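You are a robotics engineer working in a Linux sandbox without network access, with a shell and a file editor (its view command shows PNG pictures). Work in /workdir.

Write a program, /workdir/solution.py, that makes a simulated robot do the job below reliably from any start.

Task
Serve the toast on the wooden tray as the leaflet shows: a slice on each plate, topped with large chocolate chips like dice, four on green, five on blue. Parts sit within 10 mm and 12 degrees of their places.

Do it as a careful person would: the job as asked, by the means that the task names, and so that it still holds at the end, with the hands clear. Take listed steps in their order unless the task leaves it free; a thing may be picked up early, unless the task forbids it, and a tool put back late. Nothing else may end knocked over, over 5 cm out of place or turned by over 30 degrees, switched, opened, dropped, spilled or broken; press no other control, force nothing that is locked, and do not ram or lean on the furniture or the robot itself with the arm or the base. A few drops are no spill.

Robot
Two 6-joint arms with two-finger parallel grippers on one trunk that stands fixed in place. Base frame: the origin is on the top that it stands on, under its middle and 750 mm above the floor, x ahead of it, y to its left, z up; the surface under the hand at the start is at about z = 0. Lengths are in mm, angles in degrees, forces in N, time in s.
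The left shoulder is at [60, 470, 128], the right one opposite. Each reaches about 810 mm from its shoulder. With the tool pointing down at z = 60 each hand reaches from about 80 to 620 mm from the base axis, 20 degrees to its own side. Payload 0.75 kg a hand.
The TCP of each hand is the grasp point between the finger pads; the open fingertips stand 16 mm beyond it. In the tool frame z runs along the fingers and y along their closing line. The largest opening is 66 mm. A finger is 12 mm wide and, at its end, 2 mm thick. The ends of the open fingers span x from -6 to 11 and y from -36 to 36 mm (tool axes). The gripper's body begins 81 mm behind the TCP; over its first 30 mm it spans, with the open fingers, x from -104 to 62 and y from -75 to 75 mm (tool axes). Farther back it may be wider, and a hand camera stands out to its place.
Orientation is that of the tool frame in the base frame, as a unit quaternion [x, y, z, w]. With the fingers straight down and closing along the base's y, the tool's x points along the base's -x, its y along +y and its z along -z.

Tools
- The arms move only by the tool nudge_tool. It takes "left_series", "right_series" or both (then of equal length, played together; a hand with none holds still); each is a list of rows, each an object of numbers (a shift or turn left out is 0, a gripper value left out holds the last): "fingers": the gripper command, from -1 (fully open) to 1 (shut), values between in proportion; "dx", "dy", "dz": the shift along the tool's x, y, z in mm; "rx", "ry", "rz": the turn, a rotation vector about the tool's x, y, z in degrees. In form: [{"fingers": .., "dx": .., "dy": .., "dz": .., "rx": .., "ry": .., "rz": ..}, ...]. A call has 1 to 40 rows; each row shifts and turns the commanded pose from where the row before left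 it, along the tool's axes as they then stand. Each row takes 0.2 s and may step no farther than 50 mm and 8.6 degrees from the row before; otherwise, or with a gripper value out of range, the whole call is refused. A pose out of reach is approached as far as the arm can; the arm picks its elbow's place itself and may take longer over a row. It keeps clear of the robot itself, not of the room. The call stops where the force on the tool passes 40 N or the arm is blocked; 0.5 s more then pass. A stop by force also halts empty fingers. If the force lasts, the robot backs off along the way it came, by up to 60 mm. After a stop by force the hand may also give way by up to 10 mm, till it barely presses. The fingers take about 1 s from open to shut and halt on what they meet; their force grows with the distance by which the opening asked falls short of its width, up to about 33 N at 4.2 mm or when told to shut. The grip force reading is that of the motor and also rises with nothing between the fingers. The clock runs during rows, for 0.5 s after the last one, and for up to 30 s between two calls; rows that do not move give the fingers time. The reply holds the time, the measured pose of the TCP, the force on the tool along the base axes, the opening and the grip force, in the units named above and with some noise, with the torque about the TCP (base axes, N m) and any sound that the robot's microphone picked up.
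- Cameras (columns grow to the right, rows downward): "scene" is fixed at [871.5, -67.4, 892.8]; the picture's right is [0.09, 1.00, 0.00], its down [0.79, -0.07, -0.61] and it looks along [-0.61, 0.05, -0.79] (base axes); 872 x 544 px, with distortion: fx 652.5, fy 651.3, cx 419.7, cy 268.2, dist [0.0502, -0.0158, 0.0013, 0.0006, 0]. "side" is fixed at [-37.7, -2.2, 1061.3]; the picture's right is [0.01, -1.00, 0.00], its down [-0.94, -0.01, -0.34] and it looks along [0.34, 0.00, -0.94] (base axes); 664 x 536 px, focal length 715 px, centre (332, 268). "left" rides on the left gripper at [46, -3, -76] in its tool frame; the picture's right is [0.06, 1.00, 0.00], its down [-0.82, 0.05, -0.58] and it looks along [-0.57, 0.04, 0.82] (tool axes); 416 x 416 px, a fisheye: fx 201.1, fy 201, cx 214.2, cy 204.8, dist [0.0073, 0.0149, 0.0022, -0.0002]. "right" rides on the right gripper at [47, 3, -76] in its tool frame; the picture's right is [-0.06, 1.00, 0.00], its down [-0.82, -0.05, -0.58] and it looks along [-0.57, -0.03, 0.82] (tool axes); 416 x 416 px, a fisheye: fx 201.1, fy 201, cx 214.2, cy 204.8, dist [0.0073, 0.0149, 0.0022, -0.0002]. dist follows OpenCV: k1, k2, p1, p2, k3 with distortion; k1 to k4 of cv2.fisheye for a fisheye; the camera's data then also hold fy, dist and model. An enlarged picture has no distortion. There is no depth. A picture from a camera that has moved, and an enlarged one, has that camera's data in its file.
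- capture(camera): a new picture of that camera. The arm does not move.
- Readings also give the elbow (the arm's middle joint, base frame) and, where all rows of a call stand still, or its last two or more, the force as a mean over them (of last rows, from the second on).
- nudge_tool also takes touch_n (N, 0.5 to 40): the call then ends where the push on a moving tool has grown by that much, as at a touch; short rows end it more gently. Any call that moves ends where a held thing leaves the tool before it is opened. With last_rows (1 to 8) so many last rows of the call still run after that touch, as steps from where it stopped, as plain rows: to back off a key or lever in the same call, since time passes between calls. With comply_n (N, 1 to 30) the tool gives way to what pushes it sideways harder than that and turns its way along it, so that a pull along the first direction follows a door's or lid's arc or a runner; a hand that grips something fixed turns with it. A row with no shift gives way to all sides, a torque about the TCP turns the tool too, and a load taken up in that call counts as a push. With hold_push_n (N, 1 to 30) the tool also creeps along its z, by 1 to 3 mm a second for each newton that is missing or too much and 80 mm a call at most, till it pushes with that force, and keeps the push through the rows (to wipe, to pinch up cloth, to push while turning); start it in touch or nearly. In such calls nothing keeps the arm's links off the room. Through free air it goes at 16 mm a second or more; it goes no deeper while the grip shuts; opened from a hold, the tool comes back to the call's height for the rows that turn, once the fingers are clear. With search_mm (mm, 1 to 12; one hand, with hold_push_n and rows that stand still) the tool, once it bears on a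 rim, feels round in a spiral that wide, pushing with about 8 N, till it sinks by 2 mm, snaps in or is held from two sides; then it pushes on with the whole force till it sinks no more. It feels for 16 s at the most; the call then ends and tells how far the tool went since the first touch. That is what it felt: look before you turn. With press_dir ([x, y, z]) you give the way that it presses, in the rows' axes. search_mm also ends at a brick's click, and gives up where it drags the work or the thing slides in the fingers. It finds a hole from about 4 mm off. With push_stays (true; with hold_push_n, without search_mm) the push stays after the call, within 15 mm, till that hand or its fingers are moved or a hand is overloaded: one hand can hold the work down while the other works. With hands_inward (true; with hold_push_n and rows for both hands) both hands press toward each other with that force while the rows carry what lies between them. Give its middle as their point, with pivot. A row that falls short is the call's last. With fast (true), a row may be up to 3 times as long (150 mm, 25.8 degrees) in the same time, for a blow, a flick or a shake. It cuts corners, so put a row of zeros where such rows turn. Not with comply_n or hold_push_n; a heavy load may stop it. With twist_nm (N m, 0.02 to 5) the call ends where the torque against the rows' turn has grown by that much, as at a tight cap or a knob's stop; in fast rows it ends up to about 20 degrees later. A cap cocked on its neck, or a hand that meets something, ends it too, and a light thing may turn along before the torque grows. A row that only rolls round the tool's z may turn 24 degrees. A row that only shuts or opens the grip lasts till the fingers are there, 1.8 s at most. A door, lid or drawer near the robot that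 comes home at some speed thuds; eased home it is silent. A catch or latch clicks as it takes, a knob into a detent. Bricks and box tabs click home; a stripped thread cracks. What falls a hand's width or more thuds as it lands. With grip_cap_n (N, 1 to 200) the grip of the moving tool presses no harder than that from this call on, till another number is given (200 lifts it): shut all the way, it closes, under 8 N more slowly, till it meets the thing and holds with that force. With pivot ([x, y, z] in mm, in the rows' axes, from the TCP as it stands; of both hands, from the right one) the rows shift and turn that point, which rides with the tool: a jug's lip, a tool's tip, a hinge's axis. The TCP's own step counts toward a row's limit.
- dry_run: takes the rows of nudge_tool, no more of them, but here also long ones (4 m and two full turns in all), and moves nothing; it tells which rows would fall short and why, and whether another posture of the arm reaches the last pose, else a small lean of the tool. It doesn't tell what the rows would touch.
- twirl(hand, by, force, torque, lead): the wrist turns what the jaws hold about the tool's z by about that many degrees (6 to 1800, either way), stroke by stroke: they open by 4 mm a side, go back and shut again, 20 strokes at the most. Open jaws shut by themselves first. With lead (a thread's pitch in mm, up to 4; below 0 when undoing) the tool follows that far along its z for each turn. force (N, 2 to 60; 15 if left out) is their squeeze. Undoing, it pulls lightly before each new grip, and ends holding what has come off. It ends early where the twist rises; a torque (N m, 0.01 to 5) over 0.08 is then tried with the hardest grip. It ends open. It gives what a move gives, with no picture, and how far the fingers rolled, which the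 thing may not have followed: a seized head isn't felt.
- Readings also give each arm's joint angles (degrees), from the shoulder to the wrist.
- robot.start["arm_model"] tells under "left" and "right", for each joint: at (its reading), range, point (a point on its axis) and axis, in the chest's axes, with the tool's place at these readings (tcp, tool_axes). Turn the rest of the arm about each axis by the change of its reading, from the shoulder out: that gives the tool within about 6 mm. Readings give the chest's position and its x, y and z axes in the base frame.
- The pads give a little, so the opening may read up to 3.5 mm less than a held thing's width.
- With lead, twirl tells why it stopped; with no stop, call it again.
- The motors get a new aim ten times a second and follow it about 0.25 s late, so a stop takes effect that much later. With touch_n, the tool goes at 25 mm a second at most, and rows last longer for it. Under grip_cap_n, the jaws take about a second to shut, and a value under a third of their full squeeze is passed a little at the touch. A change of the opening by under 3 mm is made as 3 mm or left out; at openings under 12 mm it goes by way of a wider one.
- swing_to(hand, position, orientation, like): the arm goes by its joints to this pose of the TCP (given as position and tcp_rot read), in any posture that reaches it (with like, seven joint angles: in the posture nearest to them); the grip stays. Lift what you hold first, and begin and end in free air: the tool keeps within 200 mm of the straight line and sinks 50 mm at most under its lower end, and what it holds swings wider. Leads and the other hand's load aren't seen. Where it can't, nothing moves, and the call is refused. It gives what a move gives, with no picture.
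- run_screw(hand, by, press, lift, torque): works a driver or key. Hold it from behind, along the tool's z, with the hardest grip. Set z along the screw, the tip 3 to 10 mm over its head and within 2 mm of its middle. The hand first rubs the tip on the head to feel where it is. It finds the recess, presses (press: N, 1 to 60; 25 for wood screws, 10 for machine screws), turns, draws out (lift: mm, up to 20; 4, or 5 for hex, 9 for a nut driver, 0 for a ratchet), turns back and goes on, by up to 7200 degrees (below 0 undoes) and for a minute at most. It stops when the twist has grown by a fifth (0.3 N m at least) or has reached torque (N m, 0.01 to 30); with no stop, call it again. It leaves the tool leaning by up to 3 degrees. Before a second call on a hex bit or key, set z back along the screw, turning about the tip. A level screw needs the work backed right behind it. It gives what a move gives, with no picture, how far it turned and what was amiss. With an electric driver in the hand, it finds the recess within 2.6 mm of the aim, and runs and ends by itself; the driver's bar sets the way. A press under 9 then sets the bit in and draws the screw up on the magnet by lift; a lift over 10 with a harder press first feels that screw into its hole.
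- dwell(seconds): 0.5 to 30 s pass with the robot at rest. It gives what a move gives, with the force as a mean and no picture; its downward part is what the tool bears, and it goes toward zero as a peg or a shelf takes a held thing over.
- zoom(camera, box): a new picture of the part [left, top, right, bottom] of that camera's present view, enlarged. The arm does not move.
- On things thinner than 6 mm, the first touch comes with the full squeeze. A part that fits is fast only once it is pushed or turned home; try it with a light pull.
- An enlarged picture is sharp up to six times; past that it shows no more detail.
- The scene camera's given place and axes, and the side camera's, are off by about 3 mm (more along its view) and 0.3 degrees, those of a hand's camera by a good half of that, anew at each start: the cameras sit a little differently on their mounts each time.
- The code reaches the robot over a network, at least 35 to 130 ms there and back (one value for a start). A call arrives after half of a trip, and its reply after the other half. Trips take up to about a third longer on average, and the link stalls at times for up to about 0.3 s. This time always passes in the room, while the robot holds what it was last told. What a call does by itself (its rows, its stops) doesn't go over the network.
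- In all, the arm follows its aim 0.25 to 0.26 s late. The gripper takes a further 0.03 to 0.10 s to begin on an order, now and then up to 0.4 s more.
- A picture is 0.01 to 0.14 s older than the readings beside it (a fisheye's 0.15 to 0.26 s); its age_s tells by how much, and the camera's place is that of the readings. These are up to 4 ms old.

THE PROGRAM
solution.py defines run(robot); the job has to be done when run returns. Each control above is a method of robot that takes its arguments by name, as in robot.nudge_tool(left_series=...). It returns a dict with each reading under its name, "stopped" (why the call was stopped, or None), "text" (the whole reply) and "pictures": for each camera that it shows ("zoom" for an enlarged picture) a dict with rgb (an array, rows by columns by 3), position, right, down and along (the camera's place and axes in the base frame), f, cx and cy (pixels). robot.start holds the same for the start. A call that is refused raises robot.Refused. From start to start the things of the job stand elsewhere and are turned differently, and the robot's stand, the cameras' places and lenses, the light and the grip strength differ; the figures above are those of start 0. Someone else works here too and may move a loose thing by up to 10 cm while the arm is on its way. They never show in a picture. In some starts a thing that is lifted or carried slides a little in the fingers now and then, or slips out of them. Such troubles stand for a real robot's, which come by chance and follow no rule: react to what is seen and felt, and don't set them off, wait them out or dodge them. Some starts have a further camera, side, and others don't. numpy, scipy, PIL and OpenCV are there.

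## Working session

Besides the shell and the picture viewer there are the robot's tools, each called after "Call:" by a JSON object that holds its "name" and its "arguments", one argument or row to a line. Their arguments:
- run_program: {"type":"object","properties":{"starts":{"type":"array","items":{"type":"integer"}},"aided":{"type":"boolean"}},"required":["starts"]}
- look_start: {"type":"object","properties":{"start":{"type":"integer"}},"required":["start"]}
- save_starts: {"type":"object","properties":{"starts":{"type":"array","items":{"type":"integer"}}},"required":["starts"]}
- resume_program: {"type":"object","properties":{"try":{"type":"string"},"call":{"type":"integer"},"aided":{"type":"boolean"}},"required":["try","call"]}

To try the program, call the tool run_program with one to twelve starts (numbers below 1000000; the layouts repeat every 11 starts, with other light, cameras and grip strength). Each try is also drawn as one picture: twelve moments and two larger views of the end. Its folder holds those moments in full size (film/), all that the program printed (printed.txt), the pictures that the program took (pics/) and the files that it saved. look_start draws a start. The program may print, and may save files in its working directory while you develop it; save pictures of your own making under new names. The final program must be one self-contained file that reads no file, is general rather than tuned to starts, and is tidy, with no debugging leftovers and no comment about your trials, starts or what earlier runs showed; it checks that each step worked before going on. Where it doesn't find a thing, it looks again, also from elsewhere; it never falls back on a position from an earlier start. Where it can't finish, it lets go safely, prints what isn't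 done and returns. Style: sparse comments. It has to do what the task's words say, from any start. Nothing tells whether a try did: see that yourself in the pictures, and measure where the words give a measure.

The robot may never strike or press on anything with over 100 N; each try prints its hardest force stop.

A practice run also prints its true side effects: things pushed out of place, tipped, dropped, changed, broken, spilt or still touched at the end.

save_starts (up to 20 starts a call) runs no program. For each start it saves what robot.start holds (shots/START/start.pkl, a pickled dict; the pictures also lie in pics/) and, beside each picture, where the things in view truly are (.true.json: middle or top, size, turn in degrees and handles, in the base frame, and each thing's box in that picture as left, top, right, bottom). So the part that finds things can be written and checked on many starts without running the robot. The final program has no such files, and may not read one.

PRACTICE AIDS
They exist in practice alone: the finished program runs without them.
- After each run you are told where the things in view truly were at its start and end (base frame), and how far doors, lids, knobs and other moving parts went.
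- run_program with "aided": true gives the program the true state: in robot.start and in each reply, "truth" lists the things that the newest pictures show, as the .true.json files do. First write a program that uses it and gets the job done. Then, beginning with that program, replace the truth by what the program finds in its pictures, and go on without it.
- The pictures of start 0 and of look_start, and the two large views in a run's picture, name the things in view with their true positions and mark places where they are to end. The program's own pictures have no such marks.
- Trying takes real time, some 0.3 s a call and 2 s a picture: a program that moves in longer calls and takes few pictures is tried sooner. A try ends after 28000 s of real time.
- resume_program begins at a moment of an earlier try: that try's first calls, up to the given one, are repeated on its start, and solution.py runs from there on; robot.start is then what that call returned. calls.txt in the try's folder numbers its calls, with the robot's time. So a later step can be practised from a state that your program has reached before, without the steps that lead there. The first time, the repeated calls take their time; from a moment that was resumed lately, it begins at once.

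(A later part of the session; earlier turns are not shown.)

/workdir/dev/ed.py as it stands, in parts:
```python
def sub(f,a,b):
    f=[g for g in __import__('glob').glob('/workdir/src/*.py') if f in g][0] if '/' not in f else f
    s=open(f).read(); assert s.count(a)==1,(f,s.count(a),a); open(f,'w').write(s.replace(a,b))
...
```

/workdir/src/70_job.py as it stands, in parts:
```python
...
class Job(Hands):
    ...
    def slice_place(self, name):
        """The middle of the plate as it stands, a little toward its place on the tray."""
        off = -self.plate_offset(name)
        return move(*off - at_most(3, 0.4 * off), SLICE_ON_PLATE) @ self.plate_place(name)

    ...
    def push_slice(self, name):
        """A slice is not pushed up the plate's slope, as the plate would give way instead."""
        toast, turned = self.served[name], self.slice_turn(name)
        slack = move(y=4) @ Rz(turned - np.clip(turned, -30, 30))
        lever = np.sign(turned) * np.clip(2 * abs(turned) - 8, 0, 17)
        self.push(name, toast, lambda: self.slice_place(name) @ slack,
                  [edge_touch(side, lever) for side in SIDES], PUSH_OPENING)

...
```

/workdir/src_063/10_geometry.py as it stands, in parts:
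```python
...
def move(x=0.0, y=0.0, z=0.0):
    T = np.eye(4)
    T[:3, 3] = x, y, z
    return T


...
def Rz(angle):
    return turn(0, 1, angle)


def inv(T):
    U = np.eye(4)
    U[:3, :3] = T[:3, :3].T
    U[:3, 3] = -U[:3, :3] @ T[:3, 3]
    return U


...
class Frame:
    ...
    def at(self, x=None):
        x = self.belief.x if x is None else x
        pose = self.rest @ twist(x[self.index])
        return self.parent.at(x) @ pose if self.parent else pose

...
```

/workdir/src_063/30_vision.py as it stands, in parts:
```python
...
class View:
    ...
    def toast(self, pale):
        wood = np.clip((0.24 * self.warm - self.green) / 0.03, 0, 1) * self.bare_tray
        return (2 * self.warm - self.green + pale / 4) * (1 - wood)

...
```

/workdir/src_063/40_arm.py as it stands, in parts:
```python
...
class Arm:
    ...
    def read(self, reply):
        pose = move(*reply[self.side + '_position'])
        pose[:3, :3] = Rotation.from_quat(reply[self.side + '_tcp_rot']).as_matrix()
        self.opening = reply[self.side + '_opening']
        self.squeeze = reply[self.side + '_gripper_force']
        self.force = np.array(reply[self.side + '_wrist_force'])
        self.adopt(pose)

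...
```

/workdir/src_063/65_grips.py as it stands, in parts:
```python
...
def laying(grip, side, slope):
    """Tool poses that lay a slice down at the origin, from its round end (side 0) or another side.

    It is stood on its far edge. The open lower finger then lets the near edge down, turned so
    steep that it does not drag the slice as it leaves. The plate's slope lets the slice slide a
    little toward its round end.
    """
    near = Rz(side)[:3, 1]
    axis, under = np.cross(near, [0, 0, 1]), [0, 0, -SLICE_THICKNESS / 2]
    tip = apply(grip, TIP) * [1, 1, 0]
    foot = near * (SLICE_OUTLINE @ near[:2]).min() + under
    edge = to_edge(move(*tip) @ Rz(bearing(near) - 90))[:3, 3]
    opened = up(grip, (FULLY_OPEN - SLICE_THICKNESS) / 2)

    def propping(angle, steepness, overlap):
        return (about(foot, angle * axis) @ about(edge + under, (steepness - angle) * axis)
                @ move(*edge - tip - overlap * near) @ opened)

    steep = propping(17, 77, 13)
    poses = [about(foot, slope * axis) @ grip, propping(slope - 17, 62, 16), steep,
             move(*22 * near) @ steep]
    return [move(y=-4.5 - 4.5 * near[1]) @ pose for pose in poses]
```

```bash
cd /workdir && timeout 300 python3 dev/lays.py 060,063 2>&1 | tail -40; for r in runs/063*; do echo $r; grep -o "slice \[.*" $r/diag.txt | cut -c1-120; done
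```

```text
side
063/167 l h-155 t53 pl[0 0] sl[-9  4] y11 F7 | 063/187 l h-163 t46 pl[0 0] sl[-10   5] y8 F8 | 063/99 l h-165 t37 pl[-3 -1] sl[-8  3] y11 F9
060/88 l h174 t38 pl[0 0] sl[-7  3] y5 F5 | 063/187 l h175 t37 pl[0 0] sl[-9 -3] y-8 F6 | 060/98 l h-175 t37 pl[-1  0] sl[-6 -2] y1 F4
063/99 l h175 t36 pl[0 0] sl[-1 -2] y-2 F7 | 060/88 l h176 t37 pl[-1  0] sl[-8 -4] y-8 F3 | 060/98 l h177 t46 pl[0 0] sl[-7  3] y6 F8
063/167 l h178 t38 pl[0 0] sl[7 4] y2 F5
end 
060/89 l h-124 t44 pl[0 0] sl[8 1] y11 F5 | 063/96 l h-140 t45 pl[0 0] sl[8 1] y-1 F6 | 063/107 l h-140 t45 pl[-2  1] sl[9 0] y-1 F6
063/97 l h-142 t38 pl[-2  0] sl[-2 -3] y0 F6 | 060/89 l h-151 t54 pl[-1 -0] sl[6 1] y1 F5 | 063/96 l h-156 t53 pl[-1 -1] sl[ 5 -1] y-1 F5
063/84 l h158 t45 pl[-3  1] sl[ 9 -0] y2 F6 | 063/92 l h158 t54 pl[-4  1] sl[8 1] y1 F5 | 063/107 l h-158 t44 pl[-1  1] sl[10 -1] y-2 F4
060/90 l h158 t45 pl[-4 -0] sl[ 3 -1] y-2 F5 | 060/91 l h159 t53 pl[-2  0] sl[ 5 -0] y-1 F5 | 063/94 l h160 t46 pl[-1  1] sl[ 6 -1] y0 F5
063/97 l h-161 t46 pl[-1  0] sl[9 1] y-2 F4 | 063/93 l h161 t38 pl[-2  0] sl[8 0] y-1 F5 | 060/82 l h161 t37 pl[-2  0] sl[9 0] y0 F5
063/94 l h163 t39 pl[-2  0] sl[ 8 -0] y1 F7 | 060/82 l h-176 t36 pl[0 0] sl[6 2] y5 F5 | 060/91 l h-178 t53 pl[-1 -1] sl[1 3] y5 F6
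063/92 l h-178 t53 pl[-1  0] sl[ 7 -0] y0 F6 | 063/84 l h-178 t37 pl[-7  4] sl[ 9 -2] y3 F6 | 060/90 l h178 t45 pl[-1 -1] sl[ 8 -1] y-1 F6
063/93 l h179 t38 pl[-1 -0] sl[ 6 -0] y0 F6
runs/063_start107
slice [ 0.1  7.3  1.   4.3  1.2 -1.5] T [0.  6.3] z16-31 y-2 t1
slice [0.6 6.8 1.4 4.  3.1 0.1] T [0.  4.3] z16-31 y0 t1
slice [0.6 7.1 1.7 2.7 1.3 0.1] T [1.  5.3] z16-31 y-1 t1
slice [-0.9  4.3  1.7  3.4 -1.7 -2.7] T [1.  2.3] z16-31 y-2 t1
runs/063_start167
slice [ 7.9  5.   0.9 -0.7 -0.1  2.1] T [7.5 4.5] z15-31 y-178 t178
slice [ 3.7  4.4  1.4 -0.6  0.6 -1. ] T [3.6 3.3] z16-30 y179 t179
slice [-10.    1.2   0.6  -0.3   1.   10.8] T [-10.   0.] z16-31 y-169 t178
slice [-1.7  1.1  0.6  0.2  0.8  6.7] T [-1.  -0.5] z17-29 y-173 t180
runs/063_start187
slice [-9.3  0.4  0.6  1.3  0.9  8.4] T [-10.4   0.8] z15-31 y-172 t178
slice [ 0.7  3.7 -0.4  2.6  0.3  1.9] T [-0.3  4.3] z16-30 y-179 t179
slice [ 6.8  1.7 -0.   1.2 -0.2 -7.4] T [6.7 0.7] z15-31 y-8 t2
slice [ 0.1  0.8  1.4  0.4 -0.3 -3.8] T [-0.   0.2] z16-30 y-4 t1
runs/063_start84
slice [ 2.1  3.5 -0.   1.1  0.5  2. ] T [0.9 4. ] z16-31 y-178 t179
slice [ 2.6  1.5 -0.3  1.  -0.   2.2] T [2.2 1.1] z16-31 y-178 t179
slice [0.6 3.7 1.2 2.2 0.7 3.1] T [0.1 0.8] z15-31 y3 t1
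slice [1.1 1.7 1.7 1.8 0.4 1.9] T [ 1.2 -0.1] z15-31 y2 t1
slice [1.3 0.9 1.7 1.2 0.2 3. ] T [ 1.3 -1.1] z15-31 y3 t1
runs/063_start92
slice [ 1.7  1.3 -0.6 -0.2  0.3  1. ] T [ 0.4 -0.1] z16-30 y-179 t179
slice [-1.8  4.1  1.1  1.1  0.9 -0.4] T [-2.1  3. ] z16-30 y-180 t179
runs/063_start93
slice [ 1.2  5.8  1.2  1.4  0.5 -1.8] T [1.3 4.9] z16-30 y179 t179
slice [ 3.8  5.   2.5 -0.1  0.7 -0.2] T [4.3 3.6] z16-30 y0 t0
slice [ 3.7  4.1  1.1  1.  -0.4 -0.2] T [4.3 3.6] z16-30 y0 t0
runs/063_start94
slice [ 0.8  4.   2.5  1.9  0.3 -1.1] T [0.  0.7] z16-30 y-180 t180
slice [0.2 7.1 3.1 0.8 0.9 0.3] T [0.1 4.9] z16-30 y-179 t179
slice [-0.2  4.5  2.4  1.5  0.7  0.3] T [0.1 2.9] z16-30 y-179 t179
runs/063_start96
slice [ 1.   2.7  1.4  2.6  0.1 -1. ] T [1.  1.3] z16-30 y-1 t0
slice [-0.9  5.9  3.   2.3  2.1  0. ] T [-1.   5.3] z16-30 y-1 t1
slice [-0.6  4.8  3.2  2.8 -1.3 -2. ] T [-1.   3.3] z16-30 y-2 t1
runs/063_start97
slice [-3.5  5.2  1.1  0.9  0.6 -1.4] T [-3.   5.3] z16-31 y-2 t1
slice [ 2.1 -5.9  1.1 -0.9  0.3  0.1] T [ 3.  -6.7] z15-31 y0 t2
runs/063_start99
slice [-9.3  0.9  1.3  0.4  0.2 11.7] T [-9.   1.3] z16-31 y-169 t178
slice [-1.6  5.5  1.3  1.5  0.4  4.1] T [-1.8  5.9] z16-30 y-176 t179
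slice [ 2.9 -1.7  1.7 -0.3 -1.2 -1.4] T [ 3.3 -2.2] z16-30 y-2 t1
slice [-3.9  6.4  0.6  2.1 -1.4 -0.6] T [-3.1  5.4] z16-31 y179 t179
slice [-4.   4.4  1.4  1.6 -1.5  0.2] T [-3.8  3.5] z16-31 y-180 t179
```

```bash
cd /workdir && python3 - <<'E'
exec(open('/workdir/dev/ed.py').read())
sub('65_',"""    steep that it does not drag the slice as it leaves. The plate's slope lets the slice slide a
    little toward its round end.
""","""    steep that it does not drag the slice as it leaves. The poses allow for the slice sliding a
    little on the plate's slope.
""")
sub('65_',"move(y=-4.5 - 4.5 * near[1]) @ pose","move(4 * near[0], -4.5 - 4.5 * near[1]) @ pose")
sub('70_',"""        slack = move(y=4) @ Rz(turned - np.clip(turned, -30, 30))
""","""        ahead = (inv(self.slice_place(name)) @ toast.at())[1, 3]
        slack = move(y=np.clip(ahead, 1, 4)) @ Rz(turned - np.clip(turned, -30, 30))
""")
E
./build.sh dev dev/talk.py dev/noside.py dev/snap.py; cat src/10_geometry.py src/20_things.py
```

```text
2233 solution.py
"""Serve toast on the tray: two plates, a slice on each, and chocolate chips like dice.

Poses are 4x4 matrices; lengths are in mm and angles in degrees.
"""
import collections
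import contextlib
import functools
import itertools
import math
import time

import cv2
import numpy as np
from scipy.spatial.transform import Rotation


class Trouble(Exception):
    """A step did not work."""


# Geometry

def move(x=0.0, y=0.0, z=0.0):
    T = np.eye(4)
    T[:3, 3] = x, y, z
    return T


def turn(i, j, angle):
    T = np.eye(4)
    T[i, i] = T[j, j] = math.cos(math.radians(angle))
    T[j, i] = math.sin(math.radians(angle))
    T[i, j] = -T[j, i]
    return T


def Rx(angle):
    return turn(1, 2, angle)


def Ry(angle):
    return turn(2, 0, angle)


def Rz(angle):
    return turn(0, 1, angle)


def inv(T):
    U = np.eye(4)
    U[:3, :3] = T[:3, :3].T
    U[:3, 3] = -U[:3, :3] @ T[:3, 3]
    return U


def twist(v):
    T = move(*v[:3])
    T[:3, :3] = cv2.Rodrigues(np.radians(v[3:6]))[0]
    return T


def untwist(T):
    return np.r_[T[:3, 3], Rotation.from_matrix(T[:3, :3]).as_rotvec(degrees=True)]


def apply(T, points):
    return np.asarray(points) @ T[:3, :3].T + T[:3, 3]


def norm(v):
    return np.linalg.norm(v, axis=-1)


def unit(v):
    return v / (norm(v)[..., None] + 1e-12)


def at_most(length, v):
    return unit(v) * min(length, norm(v))


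def bearing(v):
    return math.degrees(math.atan2(v[1], v[0]))


def tilt(T):
    return math.degrees(math.acos(min(1.0, max(-1.0, T[2, 2]))))


def wrap(angle):
    return (angle + 180) % 360 - 180


def ring(radius, z, count=72):
    a = (np.arange(count) + 0.5) * 2 * np.pi / count
    return np.c_[radius * np.cos(a), radius * np.sin(a), np.full(count, z)]


def rounded(half_x, half_y, radius, z):
    points = ring(radius, z, 32)
    return points + np.sign(points) * [half_x - radius, half_y - radius, 0]


def grid(xs, ys, zs):
    return np.stack(np.meshgrid(xs, ys, zs, indexing='ij'), -1).reshape(-1, 3).astype(float)


def linearise(function, x, states):
    value = function(x)
    slope = np.zeros((len(value), len(x)))
    for i in states:
        y = x.copy()
        y[i] += 0.01
        slope[:, i] = (function(y) - value) / 0.01
    return value, slope


class Belief:
    """One Gaussian over the errors of the arms, the cameras and the things' places."""

    def __init__(self):
        self.x = np.zeros(0)
        self.P = np.zeros((0, 0))

    def add(self, sigma):
        index = len(self.x) + np.arange(len(sigma))
        self.x = np.pad(self.x, (0, len(sigma)))
        self.P = np.pad(self.P, (0, len(sigma)))
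        self.loosen(index, sigma)
        return index

    def loosen(self, index, sigma):
        self.P[index, index] += np.square(sigma)

    def fade(self, index, keep, sigma):
        self.x[index] *= keep
        self.P[index] *= keep
        self.P[:, index] *= keep
        self.loosen(index, np.multiply(sigma, math.sqrt(1 - keep ** 2)))

    def spread(self, miss, states):
        value, slope = linearise(miss, self.x, states)
        return value, slope @ self.P @ slope.T

    def surprise(self, miss, states, weight):
        value, spread = self.spread(miss, states)
        return value @ np.linalg.solve(np.eye(len(value)) + weight @ spread, weight @ value)

    def fuse(self, miss, states, weight):
        x = self.x
        for _ in range(3):
            value, slope = linearise(miss, x, states)
            cross = self.P @ slope.T
            gain = cross @ np.linalg.solve(np.eye(len(value)) + weight @ slope @ cross, weight)
            x = self.x - gain @ (value + slope @ (self.x - x))
        self.x = x
        self.P -= gain @ cross.T
        self.P = (self.P + self.P.T) / 2


class Frame:
    """An uncertain pose that rides on a parent: the room (None), an arm or another frame."""

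    def __init__(self, belief, pose, sigma, parent=None):
        self.belief = belief
        self.index = belief.add(np.zeros(6))
        self.put(pose, sigma, parent)

    def put(self, pose, sigma, parent=None):
        self.parent = parent
        self.rest = inv(parent.at()) @ pose if parent else pose
        self.belief.fade(self.index, 0, sigma)

    def at(self, x=None):
        x = self.belief.x if x is None else x
        pose = self.rest @ twist(x[self.index])
        return self.parent.at(x) @ pose if self.parent else pose

    def states(self):
        return set(self.index) | (self.parent.states() if self.parent else set())


# The things

TRAY_FLOOR = 5.0
PLATE_RADIUS = 75.0
PLATE_RIM = 17.0
SLICE_ON_PLATE = 18.0
SLICE_THICKNESS = 12.0
SLICE_SIDE = np.array([(0, 57.4), (16, 55.3), (27, 49.6), (34.5, 42), (39, 30), (42.5, 10),
                       (43, -43), (42, -49), (37.5, -52.6)])
SLICE_OUTLINE = np.vstack([SLICE_SIDE, SLICE_SIDE[:0:-1] * [-1, 1]])
SLICE_IN_RACK = [move(x, 0, 64.6) @ Rz(90) @ Rx(90) for x in (-26, 26)]
BOARD = Rz(-90) @ Rx(60)
# Strips across the leaflet: how far up, from where and to where.
BOARD_PRINTED = [(42, 62, 192), (92, 62, 192), (62, -85, 35), (92, -80, 40), (195, -190, -112)]
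BOARD_BLANK = [(15, -90, 205), (125, -90, 50), (125, -205, -145), (150, -205, 95),
               (240, -205, 205)]

# The leaflet's plan: plates along the tray, chips about a slice's middle.
PLATE_PLACES = {'green': -81.0, 'blue': 81.0}
CORNERS = [(-24, 27), (24, 27), (-24, -27), (24, -27)]
CHIP_PLACES = {'green': CORNERS, 'blue': [(0, 0)] + CORNERS}

RESTING = np.array([1, 1, 0, 0, 0, 0.5])
LEVEL = np.array([0, 0, 0.3, 0.15, 0.15, 0])
ASKEW = np.array([0, 0, 6, 5, 5, 0])


def solid(pose, half, radius=0.0):
    """A box about the pose whose upright edges are rounded."""
    return pose, np.array(half, float), radius


def disc(radius, z, hole=0):
    points = grid(np.arange(-radius, radius + 1, 5), np.arange(-radius, radius + 1, 5), [z])
    return np.array([point for point in points if hole <= norm(point[:2]) <= radius])


def within(outline, point):
    return cv2.pointPolygonTest(cv2.convexHull(np.float32(outline[:, :2])), point[:2], False) > 0


class Thing(Frame):
    hulls = ()
    solids = ()
    marks = None
    yaws = (0,)
    symmetric = False
    colour = 'wood'
    rank = 0
    floor = 0.0
    contrast = 0.68
    lies_on = ()
    play = LEVEL + 10 * RESTING

    def __init__(self, belief, name):
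        super().__init__(belief, np.eye(4), np.zeros(6))
        self.name = name
        self.known = self.handled = False
        self.hues = []
        self.chips = []
        self.toppled = []
        self.tried = []

    def shapes(self):
        return self.hulls

    def template(self):
        """Groups of points that show the thing's colour (1) or do not (-1)."""
        return [(self.marks, 1)]

    def ground(self, spot):
        return np.r_[spot, self.floor]

    def corners(self, pose):
        return apply(pose, self.hulls[0][::3])

    def held(self):
        return isinstance(self.parent, Arm)

    def sure(self):
        return self.known and np.sqrt(self.belief.P.diagonal()[self.index[:2]].max()) < 4.5


class Tray(Thing):
    hulls = [np.vstack([rounded(172.5, 92.5, 15, 15.5), rounded(169.5, 89.5, 12, 0)])]
    solids = [solid(move(0, y, 8.5), (172.5, 3.5, 8.5)) for y in (-89, 89)]
    solids += [solid(move(x, 0, 8.5), (3.5, 92.5, 8.5)) for x in (-169, 169)]
    marks = grid(np.arange(-170, 171, 5), np.arange(-90, 91, 5), [10])
    yaws = range(-88, 90, 4)
    floor = TRAY_FLOOR
    contrast = 0.42


class Plate(Thing):
    hulls = [np.vstack([ring(PLATE_RADIUS, 17.5), ring(50, 0)])]
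    solids = [solid(move(z=9.5), (75, 75, 9.5), 75)]
    # Glare or a slice may hide the middle.
    marks = disc(75, 15, hole=52)
    symmetric = True
    colour = 'glaze'
    rank = 1
    floor = 15.0
    lies_on = (Tray,)
    play = np.array([10, 10, 1, 1, 1, 0])

    def ground(self, spot):
        return np.r_[spot, 8 + 13 * (norm(spot) / PLATE_RADIUS) ** 2.4]


class Dish(Thing):
    hulls = [np.vstack([ring(82, 30), ring(68, 3)])]
    solids = [solid(move(z=15.5), (83, 83, 15.5), 83)]
    marks = disc(80, 25)
    symmetric = True
    colour = 'yellow'
    rank = 1
    floor = 4.2
    play = LEVEL + [10, 10, 0, 0, 0, 0]

    def ground(self, spot):
        return np.r_[spot, self.floor + max(0, norm(spot) - 66)]


class Slice(Thing):
    hulls = [np.array([(x, y, z) for x, y in SLICE_OUTLINE for z in (-5.5, 5.5)])]
    solids = [solid(move(y=2.4), (43, 55, 6), 6)]
    marks = np.array([point for point in disc(70, 5) if within(SLICE_OUTLINE, point)])
    yaws = range(0, 360, 10)
    colour = 'toast'
    rank = 2
    floor = SLICE_THICKNESS / 2
    lies_on = (Tray, Plate)
    play = np.array([8, 8, 2, 3, 3, 6])


class Chip(Thing):
    hulls = [np.vstack([ring(7, 0, 16), ring(7.3, 3.5, 16), ring(5.2, 7.4, 16), [(0, 0, 10.5)]])]
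    lies = [np.eye(4)] + [Rz(heading) @ Ry(121) for heading in range(0, 360, 15)]


class Table(Thing):
    hulls = [grid((-50, 680), (-560, 560), [0])]
    rank = -1
    contrast = 0.42

    def sure(self):
        return True


class Rack(Thing):
    hulls = [grid((-50, 50), (-50, 50), (0, 12))]
    solids = [solid(move(z=27.5), (50, 50, 27.5))]
    yaws = range(-90, 90, 6)
    rank = 3
    slices = ()

    def filled(self):
        return [s for s in self.slices if s.parent is self]

    def shapes(self):
        return self.hulls + [apply(s.rest, s.hulls[0]) for s in self.filled()]

    def template(self):
        faces = Slice.marks[Slice.marks[:, 1] % 25 == 0] * [1, 1, 0]
        base = grid(range(-45, 46, 10), range(-45, 46, 10), [10])
        return [(np.vstack([base] + [apply(s.rest, faces) for s in self.filled()]), 1)]


class Leaflet(Thing):
    hulls = [apply(BOARD, grid((-210, 210), (0, 305), (0, -3)))]
    solids = [solid(BOARD @ move(0, 152, -50), (210, 155, 50))]
    yaws = range(-15, 16, 3)
    colour = 'print'
    rank = 4

    def template(self):
        return [(apply(BOARD, [(u, v, 0) for v, a, b in strips for u in range(a, b, 5)]), sign)
                for strips, sign in ((BOARD_PRINTED, 1), (BOARD_BLANK, -1))]
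```

Call:
{"name": "run_program", "arguments": {
  "starts": [200,201,202,203,204,205,206,207,208,209,210],
  "aided": true
}}

```text
start 200: the program ran to its end; ended at 780 s after 424 calls; force stops 0; side effects: none; picture: runs/064_start200/film.png
truly, at the start (base frame, mm): wooden tray middle [287.0, 28.0, 9.0], turned 177.0 degrees; green plate middle [172.0, 271.0, 10.0], turned -28.0 degrees; toast slice middle [374.0, 240.0, 67.0], turned -90.0 degrees; large chocolate chip middle [486.0, -421.0, 10.0], turned -115.0 degrees; large chocolate chip middle [526.0, -413.0, 10.0], turned -68.0 degrees; large chocolate chip middle [544.0, -376.0, 10.0], turned -21.0 degrees; large chocolate chip middle [527.0, -339.0, 10.0], turned 26.0 degrees; blue plate middle [150.0, -197.0, 10.0], turned 11.0 degrees; toast slice middle [426.0, 239.0, 67.0], turned -90.0 degrees; large chocolate chip middle [487.0, -329.0, 10.0], turned 73.0 degrees; large chocolate chip middle [455.0, -354.0, 10.0], turned 120.0 degrees; large chocolate chip middle [454.0, -395.0, 10.0], turned 167.0 degrees; large chocolate chip middle [504.0, -390.0, 10.0], turned -146.0 degrees; large chocolate chip middle [489.0, -360.0, 10.0], turned -99.0 degrees; wide yellow dish middle [497.0, -375.0, 16.0], turned -115.0 degrees; wooden toast stand middle [400.0, 239.0, 28.0], turned -90.0 degrees
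truly, at the end (base frame, mm): wooden tray middle [288.0, 28.0, 9.0], turned 177.0 degrees; green plate middle [208.0, 32.0, 15.0], turned 146.0 degrees; toast slice middle [206.0, 38.0, 23.0], turned 177.0 degrees; large chocolate chip middle [346.0, -2.0, 35.0], turned -83.0 degrees; large chocolate chip middle [347.0, 53.0, 36.0], turned -7.0 degrees; large chocolate chip middle [396.0, 52.0, 35.0], turned -6.0 degrees; large chocolate chip middle [229.0, 5.0, 35.0], turned 116.0 degrees; blue plate middle [370.0, 19.0, 15.0], turned -9.0 degrees; toast slice middle [369.0, 28.0, 23.0], turned -2.0 degrees; large chocolate chip middle [180.0, 8.0, 35.0], turned 147.0 degrees; large chocolate chip middle [182.0, 66.0, 35.0], turned -163.0 degrees; large chocolate chip middle [393.0, -3.0, 34.0], turned -176.0 degrees; large chocolate chip middle [370.0, 24.0, 35.0], turned -87.0 degrees; large chocolate chip middle [231.0, 59.0, 35.0], turned -5.0 degrees; wide yellow dish middle [498.0, -373.0, 16.0], turned -114.0 degrees; wooden toast stand middle [399.0, 239.0, 28.0], turned -91.0 degrees
The toast is served.
END plate 0.9 slice 3.3/3.9 y0 z23 chips 6.1/2.8 t1 | plate 4.9 slice 1.5/6.4 y1 z23 chips 3.1/2.3 t1
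calls 424 pics 83 time 780.1

start 201: the program ran to its end; ended at 742 s after 417 calls; force stops 0; side effects: none; picture: runs/064_start201/film.png
truly, at the start (base frame, mm): wooden tray middle [260.0, -45.0, 9.0], turned 4.0 degrees; green plate middle [208.0, 301.0, 10.0], turned -27.0 degrees; toast slice middle [404.0, 253.0, 67.0], turned -122.0 degrees; large chocolate chip middle [477.0, -318.0, 10.0], turned -102.0 degrees; large chocolate chip middle [514.0, -301.0, 10.0], turned -55.0 degrees; large chocolate chip middle [524.0, -262.0, 10.0], turned -8.0 degrees; large chocolate chip middle [499.0, -229.0, 10.0], turned 39.0 degrees; blue plate middle [278.0, -294.0, 10.0], turned -94.0 degrees; toast slice middle [448.0, 225.0, 67.0], turned -122.0 degrees; large chocolate chip middle [459.0, -228.0, 10.0], turned 86.0 degrees; large chocolate chip middle [433.0, -260.0, 10.0], turned 133.0 degrees; large chocolate chip middle [441.0, -300.0, 10.0], turned 180.0 degrees; large chocolate chip middle [489.0, -284.0, 10.0], turned -133.0 degrees; large chocolate chip middle [467.0, -258.0, 10.0], turned -86.0 degrees; wide yellow dish middle [478.0, -271.0, 16.0], turned -102.0 degrees; wooden toast stand middle [426.0, 239.0, 28.0], turned -122.0 degrees
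truly, at the end (base frame, mm): wooden tray middle [260.0, -45.0, 9.0], turned 4.0 degrees; green plate middle [179.0, -54.0, 15.0], turned -23.0 degrees; toast slice middle [178.0, -48.0, 23.0], turned -174.0 degrees; large chocolate chip middle [367.0, -63.0, 35.0], turned -72.0 degrees; large chocolate chip middle [204.0, -75.0, 35.0], turned -9.0 degrees; large chocolate chip middle [341.0, -38.0, 35.0], turned 21.0 degrees; large chocolate chip middle [316.0, -13.0, 35.0], turned 72.0 degrees; blue plate middle [342.0, -40.0, 15.0], turned -69.0 degrees; toast slice middle [341.0, -33.0, 23.0], turned -174.0 degrees; large chocolate chip middle [153.0, -24.0, 35.0], turned 132.0 degrees; large chocolate chip middle [363.0, -8.0, 35.0], turned 134.0 degrees; large chocolate chip middle [320.0, -65.0, 35.0], turned -157.0 degrees; large chocolate chip middle [157.0, -82.0, 35.0], turned -73.0 degrees; large chocolate chip middle [199.0, -22.0, 35.0], turned -41.0 degrees; wooden toast stand middle [425.0, 239.0, 28.0], turned -123.0 degrees; wide yellow dish middle [487.0, -271.0, 16.0], turned -103.0 degrees
blue plate on the tray: the blue plate has moved; looking again
The toast is served.
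END plate 3.4 slice 1.0/3.4 y2 z23 chips 2.7/2.7 t0 | plate 1.4 slice 3.7/4.4 y2 z23 chips 3.2/3.1 t1
calls 417 pics 85 time 741.5

start 202: the program ran to its end; ended at 707 s after 404 calls; force stops 0; side effects: none; picture: runs/064_start202/film.png
truly, at the start (base frame, mm): wooden tray middle [273.0, -42.0, 9.0], turned -170.0 degrees; green plate middle [206.0, 325.0, 10.0], turned -108.0 degrees; toast slice middle [399.0, 173.0, 67.0], turned -104.0 degrees; large chocolate chip middle [471.0, -366.0, 10.0], turned -84.0 degrees; large chocolate chip middle [501.0, -338.0, 10.0], turned -37.0 degrees; large chocolate chip middle [498.0, -297.0, 10.0], turned 10.0 degrees; large chocolate chip middle [464.0, -274.0, 10.0], turned 57.0 degrees; blue plate middle [242.0, -360.0, 10.0], turned -67.0 degrees; toast slice middle [450.0, 161.0, 67.0], turned -104.0 degrees; large chocolate chip middle [425.0, -286.0, 10.0], turned 104.0 degrees; large chocolate chip middle [410.0, -324.0, 10.0], turned 151.0 degrees; large chocolate chip middle [431.0, -360.0, 10.0], turned -162.0 degrees; large chocolate chip middle [471.0, -330.0, 10.0], turned -115.0 degrees; large chocolate chip middle [442.0, -312.0, 10.0], turned -68.0 degrees; wide yellow dish middle [457.0, -321.0, 16.0], turned -84.0 degrees; wooden toast stand middle [424.0, 167.0, 28.0], turned -104.0 degrees
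truly, at the end (base frame, mm): wooden tray middle [273.0, -39.0, 9.0], turned -171.0 degrees; green plate middle [195.0, -51.0, 15.0], turned -94.0 degrees; toast slice middle [192.0, -44.0, 23.0], turned -171.0 degrees; large chocolate chip middle [350.0, -27.0, 35.0], turned -39.0 degrees; large chocolate chip middle [222.0, -72.0, 34.0], turned 10.0 degrees; large chocolate chip middle [382.0, -50.0, 35.0], turned 39.0 degrees; large chocolate chip middle [334.0, -55.0, 35.0], turned 89.0 degrees; blue plate middle [353.0, -26.0, 15.0], turned -78.0 degrees; toast slice middle [354.0, -22.0, 23.0], turned -175.0 degrees; large chocolate chip middle [164.0, -27.0, 35.0], turned 150.0 degrees; large chocolate chip middle [374.0, 4.0, 35.0], turned -137.0 degrees; large chocolate chip middle [324.0, -2.0, 35.0], turned -103.0 degrees; large chocolate chip middle [174.0, -79.0, 35.0], turned -57.0 degrees; large chocolate chip middle [211.0, -20.0, 35.0], turned -8.0 degrees; wide yellow dish middle [463.0, -314.0, 16.0], turned -83.0 degrees; wooden toast stand middle [424.0, 167.0, 28.0], turned -104.0 degrees
The toast is served.
END plate 2.1 slice 5.0/5.0 y0 z23 chips 3.1/3.9 t1 | plate 0.3 slice 2.2/1.8 y-4 z23 chips 3.1/4.8 t0
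calls 404 pics 82 time 707.2

start 203: the program ran to its end; ended at 767 s after 410 calls; force stops 0; side effects: none; picture: runs/064_start203/film.png
truly, at the start (base frame, mm): wooden tray middle [269.0, 9.0, 9.0], turned -15.0 degrees; green plate middle [179.0, 287.0, 10.0], turned -48.0 degrees; toast slice middle [413.0, 270.0, 67.0], turned -106.0 degrees; large chocolate chip middle [448.0, -435.0, 10.0], turned -90.0 degrees; large chocolate chip middle [481.0, -411.0, 10.0], turned -43.0 degrees; large chocolate chip middle [482.0, -370.0, 10.0], turned 4.0 degrees; large chocolate chip middle [451.0, -344.0, 10.0], turned 51.0 degrees; blue plate middle [166.0, -261.0, 10.0], turned 12.0 degrees; toast slice middle [463.0, 256.0, 67.0], turned -106.0 degrees; large chocolate chip middle [411.0, -351.0, 10.0], turned 98.0 degrees; large chocolate chip middle [392.0, -387.0, 10.0], turned 145.0 degrees; large chocolate chip middle [408.0, -424.0, 10.0], turned -168.0 degrees; large chocolate chip middle [452.0, -400.0, 10.0], turned -121.0 degrees; large chocolate chip middle [425.0, -379.0, 10.0], turned -74.0 degrees; wide yellow dish middle [439.0, -389.0, 16.0], turned -90.0 degrees; leaflet middle [616.0, -14.0, 133.0], turned -89.0 degrees
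truly, at the end (base frame, mm): wooden tray middle [269.0, 9.0, 9.0], turned -15.0 degrees; green plate middle [192.0, 26.0, 15.0], turned -61.0 degrees; toast slice middle [193.0, 32.0, 23.0], turned 166.0 degrees; large chocolate chip middle [363.0, -43.0, 34.0], turned -47.0 degrees; large chocolate chip middle [208.0, -2.0, 35.0], turned 28.0 degrees; large chocolate chip middle [349.0, -9.0, 35.0], turned 64.0 degrees; large chocolate chip middle [331.0, 23.0, 35.0], turned 62.0 degrees; blue plate middle [345.0, -14.0, 15.0], turned 156.0 degrees; toast slice middle [348.0, -6.0, 23.0], turned -15.0 degrees; large chocolate chip middle [379.0, 11.0, 36.0], turned -172.0 degrees; large chocolate chip middle [174.0, 64.0, 35.0], turned -137.0 degrees; large chocolate chip middle [315.0, -30.0, 34.0], turned -122.0 degrees; large chocolate chip middle [161.0, 8.0, 35.0], turned -47.0 degrees; large chocolate chip middle [220.0, 50.0, 35.0], turned 1.0 degrees; wide yellow dish middle [438.0, -388.0, 16.0], turned -91.0 degrees; wooden toast stand middle [438.0, 263.0, 28.0], turned -106.0 degrees
The toast is served.
END plate 4.2 slice 1.6/3.4 y1 z23 chips 2.1/3.1 t0 | plate 3.0 slice 3.4/5.9 y0 z23 chips 3.5/2.6 t1
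calls 410 pics 80 time 767.1

start 204: the program ran to its end; ended at 713 s after 400 calls; force stops 0; side effects: none; picture: runs/064_start204/film.png
truly, at the start (base frame, mm): wooden tray middle [274.0, -12.0, 9.0], turned 1.0 degrees; green plate middle [163.0, 277.0, 10.0], turned 115.0 degrees; toast slice middle [431.0, 204.0, 67.0], turned -94.0 degrees; large chocolate chip middle [498.0, -424.0, 10.0], turned -79.0 degrees; large chocolate chip middle [526.0, -394.0, 10.0], turned -32.0 degrees; large chocolate chip middle [519.0, -353.0, 10.0], turned 15.0 degrees; large chocolate chip middle [484.0, -333.0, 10.0], turned 62.0 degrees; blue plate middle [263.0, -298.0, 10.0], turned -131.0 degrees; toast slice middle [483.0, 200.0, 67.0], turned -94.0 degrees; large chocolate chip middle [446.0, -348.0, 10.0], turned 109.0 degrees; large chocolate chip middle [434.0, -387.0, 10.0], turned 156.0 degrees; large chocolate chip middle [457.0, -421.0, 10.0], turned -157.0 degrees; large chocolate chip middle [495.0, -388.0, 10.0], turned -110.0 degrees; large chocolate chip middle [465.0, -372.0, 10.0], turned -63.0 degrees; wide yellow dish middle [481.0, -380.0, 16.0], turned -79.0 degrees; wooden toast stand middle [457.0, 202.0, 28.0], turned -94.0 degrees
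truly, at the end (base frame, mm): wooden tray middle [274.0, -13.0, 9.0], turned 1.0 degrees; green plate middle [194.0, -18.0, 15.0], turned 137.0 degrees; toast slice middle [194.0, -14.0, 23.0], turned -178.0 degrees; large chocolate chip middle [355.0, -11.0, 35.0], turned -49.0 degrees; large chocolate chip middle [217.0, -42.0, 35.0], turned 29.0 degrees; large chocolate chip middle [381.0, -34.0, 35.0], turned 60.0 degrees; large chocolate chip middle [331.0, -37.0, 35.0], turned 108.0 degrees; blue plate middle [355.0, -12.0, 15.0], turned -119.0 degrees; toast slice middle [355.0, -6.0, 23.0], turned -179.0 degrees; large chocolate chip middle [168.0, 10.0, 35.0], turned -175.0 degrees; large chocolate chip middle [378.0, 18.0, 35.0], turned -114.0 degrees; large chocolate chip middle [330.0, 15.0, 35.0], turned -117.0 degrees; large chocolate chip middle [169.0, -44.0, 35.0], turned -51.0 degrees; large chocolate chip middle [216.0, 12.0, 35.0], turned -4.0 degrees; wide yellow dish middle [478.0, -381.0, 16.0], turned -79.0 degrees; wooden toast stand middle [457.0, 202.0, 28.0], turned -94.0 degrees
The toast is served.
END plate 3.7 slice 2.5/1.3 y1 z23 chips 2.2/2.2 t0 | plate 0.4 slice 2.9/3.3 y0 z23 chips 4.4/2.9 t0
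calls 400 pics 82 time 713.0

start 205: the program ran to its end; ended at 766 s after 428 calls; force stops 0; side effects: none; picture: runs/064_start205/film.png
truly, at the start (base frame, mm): wooden tray middle [286.0, 20.0, 9.0], turned 174.0 degrees; green plate middle [214.0, 306.0, 10.0], turned 174.0 degrees; toast slice middle [377.0, 262.0, 67.0], turned -84.0 degrees; large chocolate chip middle [458.0, -332.0, 10.0], turned -89.0 degrees; large chocolate chip middle [490.0, -307.0, 10.0], turned -42.0 degrees; large chocolate chip middle [491.0, -266.0, 10.0], turned 5.0 degrees; large chocolate chip middle [459.0, -240.0, 10.0], turned 52.0 degrees; blue plate middle [147.0, -254.0, 10.0], turned 90.0 degrees; toast slice middle [428.0, 268.0, 67.0], turned -84.0 degrees; large chocolate chip middle [419.0, -249.0, 10.0], turned 99.0 degrees; large chocolate chip middle [401.0, -286.0, 10.0], turned 146.0 degrees; large chocolate chip middle [418.0, -323.0, 10.0], turned -167.0 degrees; large chocolate chip middle [461.0, -296.0, 10.0], turned -120.0 degrees; large chocolate chip middle [434.0, -276.0, 10.0], turned -73.0 degrees; wooden toast stand middle [403.0, 265.0, 28.0], turned -84.0 degrees; wide yellow dish middle [448.0, -286.0, 16.0], turned -89.0 degrees
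truly, at the end (base frame, mm): wooden tray middle [286.0, 20.0, 9.0], turned 174.0 degrees; green plate middle [208.0, 27.0, 15.0], turned 166.0 degrees; toast slice middle [365.0, 19.0, 23.0], turned -5.0 degrees; large chocolate chip middle [386.0, -17.0, 34.0], turned -14.0 degrees; large chocolate chip middle [228.0, 0.0, 34.0], turned 4.0 degrees; large chocolate chip middle [367.0, 15.0, 35.0], turned 39.0 degrees; large chocolate chip middle [345.0, 46.0, 35.0], turned 82.0 degrees; blue plate middle [364.0, 11.0, 15.0], turned 59.0 degrees; toast slice middle [207.0, 35.0, 23.0], turned 177.0 degrees; large chocolate chip middle [183.0, 60.0, 35.0], turned 175.0 degrees; large chocolate chip middle [393.0, 38.0, 35.0], turned -137.0 degrees; large chocolate chip middle [339.0, -11.0, 34.0], turned -138.0 degrees; large chocolate chip middle [179.0, 7.0, 35.0], turned -59.0 degrees; large chocolate chip middle [233.0, 53.0, 35.0], turned -12.0 degrees; wooden toast stand middle [403.0, 265.0, 28.0], turned -83.0 degrees; wide yellow dish middle [450.0, -285.0, 16.0], turned -88.0 degrees
The toast is served.
END plate 2.9 slice 4.1/5.4 y3 z23 chips 2.9/5.1 t1 | plate 2.6 slice 5.1/5.4 y1 z23 chips 5.1/4.3 t1
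calls 428 pics 85 time 766.0

start 206: the program ran to its end; ended at 788 s after 418 calls; force stops 0; side effects: none; picture: runs/064_start206/film.png
truly, at the start (base frame, mm): wooden tray middle [245.0, 0.0, 9.0], turned -90.0 degrees; green plate middle [18.0, 178.0, 10.0], turned -17.0 degrees; toast slice middle [334.0, 283.0, 67.0], turned -94.0 degrees; large chocolate chip middle [378.0, -335.0, 10.0], turned -81.0 degrees; large chocolate chip middle [407.0, -305.0, 10.0], turned -34.0 degrees; large chocolate chip middle [402.0, -265.0, 10.0], turned 13.0 degrees; large chocolate chip middle [367.0, -243.0, 10.0], turned 60.0 degrees; blue plate middle [124.0, -274.0, 10.0], turned 179.0 degrees; toast slice middle [386.0, 280.0, 67.0], turned -94.0 degrees; large chocolate chip middle [329.0, -257.0, 10.0], turned 107.0 degrees; large chocolate chip middle [316.0, -296.0, 10.0], turned 154.0 degrees; large chocolate chip middle [338.0, -330.0, 10.0], turned -159.0 degrees; large chocolate chip middle [377.0, -299.0, 10.0], turned -112.0 degrees; large chocolate chip middle [347.0, -282.0, 10.0], turned -65.0 degrees; wooden toast stand middle [360.0, 282.0, 28.0], turned -94.0 degrees; wide yellow dish middle [362.0, -290.0, 16.0], turned -81.0 degrees
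truly, at the end (base frame, mm): wooden tray middle [244.0, -1.0, 9.0], turned -90.0 degrees; green plate middle [242.0, 81.0, 15.0], turned -28.0 degrees; toast slice middle [250.0, -80.0, 23.0], turned -90.0 degrees; large chocolate chip middle [274.0, -107.0, 35.0], turned -34.0 degrees; large chocolate chip middle [274.0, 101.0, 35.0], turned -49.0 degrees; large chocolate chip middle [220.0, -58.0, 35.0], turned 61.0 degrees; large chocolate chip middle [217.0, -105.0, 34.0], turned 88.0 degrees; blue plate middle [242.0, -80.0, 15.0], turned -118.0 degrees; toast slice middle [250.0, 79.0, 23.0], turned -93.0 degrees; large chocolate chip middle [218.0, 55.0, 35.0], turned 138.0 degrees; large chocolate chip middle [248.0, -80.0, 35.0], turned -177.0 degrees; large chocolate chip middle [274.0, -56.0, 35.0], turned -115.0 degrees; large chocolate chip middle [273.0, 53.0, 35.0], turned -35.0 degrees; large chocolate chip middle [221.0, 106.0, 34.0], turned 58.0 degrees; wide yellow dish middle [365.0, -291.0, 16.0], turned -80.0 degrees; wooden toast stand middle [360.0, 282.0, 28.0], turned -94.0 degrees
green plate on the tray: the green plate has moved; looking again
The toast is served.
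END plate 2.2 slice 3.4/5.6 y-3 z23 chips 4.5/1.9 t1 | plate 2.8 slice 3.9/5.3 y0 z23 chips 4.5/3.4 t1
calls 418 pics 85 time 787.5

start 207: the program ran to its end; ended at 759 s after 397 calls; force stops 0; side effects: none; picture: runs/064_start207/film.png
truly, at the start (base frame, mm): wooden tray middle [242.0, 9.0, 9.0], turned 90.0 degrees; green plate middle [222.0, 350.0, 10.0], turned -117.0 degrees; toast slice middle [372.0, 300.0, 67.0], turned -85.0 degrees; large chocolate chip middle [403.0, -388.0, 10.0], turned -70.0 degrees; large chocolate chip middle [426.0, -354.0, 10.0], turned -23.0 degrees; large chocolate chip middle [413.0, -315.0, 10.0], turned 24.0 degrees; large chocolate chip middle [375.0, -301.0, 10.0], turned 71.0 degrees; blue plate middle [62.0, -269.0, 10.0], turned 97.0 degrees; toast slice middle [424.0, 304.0, 67.0], turned -85.0 degrees; large chocolate chip middle [340.0, -322.0, 10.0], turned 118.0 degrees; large chocolate chip middle [334.0, -362.0, 10.0], turned 165.0 degrees; large chocolate chip middle [362.0, -392.0, 10.0], turned -148.0 degrees; large chocolate chip middle [395.0, -353.0, 10.0], turned -101.0 degrees; large chocolate chip middle [363.0, -343.0, 10.0], turned -54.0 degrees; wide yellow dish middle [379.0, -348.0, 16.0], turned -70.0 degrees; wooden toast stand middle [398.0, 302.0, 28.0], turned -85.0 degrees
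truly, at the end (base frame, mm): wooden tray middle [241.0, 9.0, 9.0], turned 90.0 degrees; green plate middle [239.0, 88.0, 15.0], turned 165.0 degrees; toast slice middle [241.0, -76.0, 23.0], turned -95.0 degrees; large chocolate chip middle [241.0, -75.0, 35.0], turned -25.0 degrees; large chocolate chip middle [215.0, 63.0, 34.0], turned 67.0 degrees; large chocolate chip middle [211.0, -96.0, 35.0], turned 66.0 degrees; large chocolate chip middle [213.0, -47.0, 34.0], turned 115.0 degrees; blue plate middle [237.0, -72.0, 15.0], turned -121.0 degrees; toast slice middle [248.0, 88.0, 23.0], turned -89.0 degrees; large chocolate chip middle [270.0, 115.0, 35.0], turned -121.0 degrees; large chocolate chip middle [268.0, -99.0, 35.0], turned -150.0 degrees; large chocolate chip middle [266.0, -52.0, 35.0], turned -90.0 degrees; large chocolate chip middle [216.0, 113.0, 34.0], turned 35.0 degrees; large chocolate chip middle [271.0, 63.0, 35.0], turned 52.0 degrees; wide yellow dish middle [377.0, -350.0, 16.0], turned -71.0 degrees; wooden toast stand middle [392.0, 302.0, 28.0], turned -85.0 degrees
The toast is served.
END plate 2.8 slice 4.7/6.3 y1 z23 chips 4.2/3.8 t1 | plate 4.0 slice 4.8/4.0 y-5 z23 chips 4.5/5.7 t1
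calls 397 pics 80 time 758.7

start 208: the program ran to its end; ended at 837 s after 450 calls; force stops 0; side effects: none; picture: runs/064_start208/film.png
truly, at the start (base frame, mm): wooden tray middle [266.0, -14.0, 9.0], turned 21.0 degrees; green plate middle [173.0, 266.0, 10.0], turned -68.0 degrees; toast slice middle [408.0, 273.0, 67.0], turned -107.0 degrees; large chocolate chip middle [487.0, -388.0, 10.0], turned -119.0 degrees; large chocolate chip middle [527.0, -382.0, 10.0], turned -72.0 degrees; large chocolate chip middle [548.0, -347.0, 10.0], turned -25.0 degrees; large chocolate chip middle [534.0, -309.0, 10.0], turned 22.0 degrees; blue plate middle [243.0, -429.0, 10.0], turned -146.0 degrees; toast slice middle [458.0, 258.0, 67.0], turned -107.0 degrees; large chocolate chip middle [495.0, -296.0, 10.0], turned 69.0 degrees; large chocolate chip middle [461.0, -319.0, 10.0], turned 116.0 degrees; large chocolate chip middle [457.0, -360.0, 10.0], turned 163.0 degrees; large chocolate chip middle [507.0, -359.0, 10.0], turned -150.0 degrees; large chocolate chip middle [494.0, -328.0, 10.0], turned -103.0 degrees; wooden toast stand middle [433.0, 266.0, 28.0], turned -107.0 degrees; wide yellow dish middle [501.0, -343.0, 16.0], turned -119.0 degrees
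truly, at the end (base frame, mm): wooden tray middle [266.0, -14.0, 9.0], turned 21.0 degrees; green plate middle [343.0, 16.0, 15.0], turned -77.0 degrees; toast slice middle [344.0, 17.0, 23.0], turned 24.0 degrees; large chocolate chip middle [202.0, -10.0, 34.0], turned -58.0 degrees; large chocolate chip middle [222.0, -61.0, 35.0], turned -4.0 degrees; large chocolate chip middle [189.0, -46.0, 35.0], turned 34.0 degrees; large chocolate chip middle [308.0, 30.0, 35.0], turned 81.0 degrees; blue plate middle [191.0, -42.0, 15.0], turned 84.0 degrees; toast slice middle [192.0, -51.0, 23.0], turned -160.0 degrees; large chocolate chip middle [355.0, 52.0, 35.0], turned 124.0 degrees; large chocolate chip middle [373.0, 0.0, 34.0], turned -169.0 degrees; large chocolate chip middle [159.0, -26.0, 35.0], turned -139.0 degrees; large chocolate chip middle [176.0, -80.0, 36.0], turned -94.0 degrees; large chocolate chip middle [329.0, -19.0, 34.0], turned -42.0 degrees; wide yellow dish middle [506.0, -337.0, 16.0], turned -119.0 degrees; wooden toast stand middle [433.0, 266.0, 28.0], turned -107.0 degrees
The toast is served.
END plate 1.7 slice 4.7/3.5 y3 z23 chips 3.2/5.4 t1 | plate 1.2 slice 5.5/6.5 y-1 z23 chips 3.6/5.4 t1
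calls 450 pics 92 time 837.0

start 209: the program ran to its end; ended at 815 s after 420 calls; force stops 0; side effects: none; picture: runs/064_start209/film.png
truly, at the start (base frame, mm): wooden tray middle [255.0, 17.0, 9.0], turned 22.0 degrees; green plate middle [122.0, 290.0, 10.0], turned 72.0 degrees; toast slice middle [349.0, 329.0, 67.0], turned -109.0 degrees; large chocolate chip middle [478.0, -306.0, 10.0], turned -107.0 degrees; large chocolate chip middle [516.0, -292.0, 10.0], turned -60.0 degrees; large chocolate chip middle [529.0, -254.0, 10.0], turned -13.0 degrees; large chocolate chip middle [507.0, -219.0, 10.0], turned 34.0 degrees; blue plate middle [201.0, -276.0, 10.0], turned 52.0 degrees; toast slice middle [398.0, 312.0, 67.0], turned -109.0 degrees; large chocolate chip middle [466.0, -215.0, 10.0], turned 81.0 degrees; large chocolate chip middle [438.0, -244.0, 10.0], turned 128.0 degrees; large chocolate chip middle [443.0, -285.0, 10.0], turned 175.0 degrees; large chocolate chip middle [492.0, -273.0, 10.0], turned -138.0 degrees; large chocolate chip middle [472.0, -246.0, 10.0], turned -91.0 degrees; leaflet middle [569.0, 83.0, 133.0], turned -91.0 degrees; wide yellow dish middle [482.0, -259.0, 16.0], turned -107.0 degrees
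truly, at the end (base frame, mm): wooden tray middle [256.0, 15.0, 9.0], turned 22.0 degrees; green plate middle [331.0, 43.0, 15.0], turned 63.0 degrees; toast slice middle [185.0, -15.0, 23.0], turned -158.0 degrees; large chocolate chip middle [195.0, 19.0, 35.0], turned -61.0 degrees; large chocolate chip middle [215.0, -31.0, 35.0], turned -13.0 degrees; large chocolate chip middle [182.0, -14.0, 35.0], turned 31.0 degrees; large chocolate chip middle [299.0, 59.0, 35.0], turned 80.0 degrees; blue plate middle [183.0, -14.0, 15.0], turned 65.0 degrees; toast slice middle [330.0, 38.0, 23.0], turned 22.0 degrees; large chocolate chip middle [343.0, 79.0, 35.0], turned 148.0 degrees; large chocolate chip middle [363.0, 26.0, 35.0], turned -172.0 degrees; large chocolate chip middle [149.0, 2.0, 35.0], turned -138.0 degrees; large chocolate chip middle [169.0, -49.0, 34.0], turned -95.0 degrees; large chocolate chip middle [320.0, 8.0, 35.0], turned -49.0 degrees; wooden toast stand middle [373.0, 320.0, 28.0], turned -109.0 degrees; wide yellow dish middle [481.0, -259.0, 16.0], turned -108.0 degrees
The toast is served.
END plate 2.3 slice 5.3/3.2 y0 z23 chips 3.5/4.8 t1 | plate 2.5 slice 4.2/1.8 y0 z23 chips 2.0/3.8 t1
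calls 420 pics 83 time 814.6

start 210: the program ran to its end; ended at 806 s after 432 calls; force stops 0; side effects: none; picture: runs/064_start210/film.png
truly, at the start (base frame, mm): wooden tray middle [281.0, 12.0, 9.0], turned 83.0 degrees; green plate middle [158.0, 305.0, 10.0], turned 86.0 degrees; toast slice middle [351.0, 328.0, 67.0], turned -94.0 degrees; large chocolate chip middle [567.0, -281.0, 10.0], turned -52.0 degrees; large chocolate chip middle [578.0, -242.0, 10.0], turned -5.0 degrees; large chocolate chip middle [553.0, -209.0, 10.0], turned 42.0 degrees; large chocolate chip middle [512.0, -208.0, 10.0], turned 89.0 degrees; blue plate middle [148.0, -307.0, 10.0], turned -19.0 degrees; toast slice middle [403.0, 325.0, 67.0], turned -94.0 degrees; large chocolate chip middle [486.0, -239.0, 10.0], turned 136.0 degrees; large chocolate chip middle [494.0, -279.0, 10.0], turned -177.0 degrees; large chocolate chip middle [530.0, -298.0, 10.0], turned -130.0 degrees; large chocolate chip middle [548.0, -251.0, 10.0], turned -83.0 degrees; large chocolate chip middle [514.0, -251.0, 10.0], turned -36.0 degrees; wide yellow dish middle [531.0, -251.0, 16.0], turned -52.0 degrees; leaflet middle [569.0, 142.0, 133.0], turned -92.0 degrees
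truly, at the end (base frame, mm): wooden tray middle [280.0, 11.0, 9.0], turned 83.0 degrees; green plate middle [288.0, 90.0, 15.0], turned -89.0 degrees; toast slice middle [276.0, -72.0, 23.0], turned -95.0 degrees; large chocolate chip middle [271.0, -73.0, 35.0], turned -21.0 degrees; large chocolate chip middle [262.0, 72.0, 35.0], turned 37.0 degrees; large chocolate chip middle [248.0, -44.0, 34.0], turned 73.0 degrees; large chocolate chip middle [243.0, -92.0, 35.0], turned 119.0 degrees; blue plate middle [269.0, -70.0, 15.0], turned 44.0 degrees; toast slice middle [295.0, 90.0, 23.0], turned -98.0 degrees; large chocolate chip middle [320.0, 111.0, 35.0], turned -148.0 degrees; large chocolate chip middle [298.0, -98.0, 35.0], turned -153.0 degrees; large chocolate chip middle [299.0, -49.0, 35.0], turned -89.0 degrees; large chocolate chip middle [268.0, 119.0, 35.0], turned -22.0 degrees; large chocolate chip middle [315.0, 62.0, 35.0], turned 13.0 degrees; wooden toast stand middle [376.0, 327.0, 28.0], turned -94.0 degrees; wide yellow dish middle [534.0, -251.0, 16.0], turned -51.0 degrees
chip 4 on blue: the fingers missed the chip; looking again
The toast is served.
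END plate 2.3 slice 2.7/4.3 y-1 z23 chips 2.6/2.5 t1 | plate 1.3 slice 3.9/4.7 y2 z23 chips 4.3/3.5 t1
calls 432 pics 85 time 805.5
```

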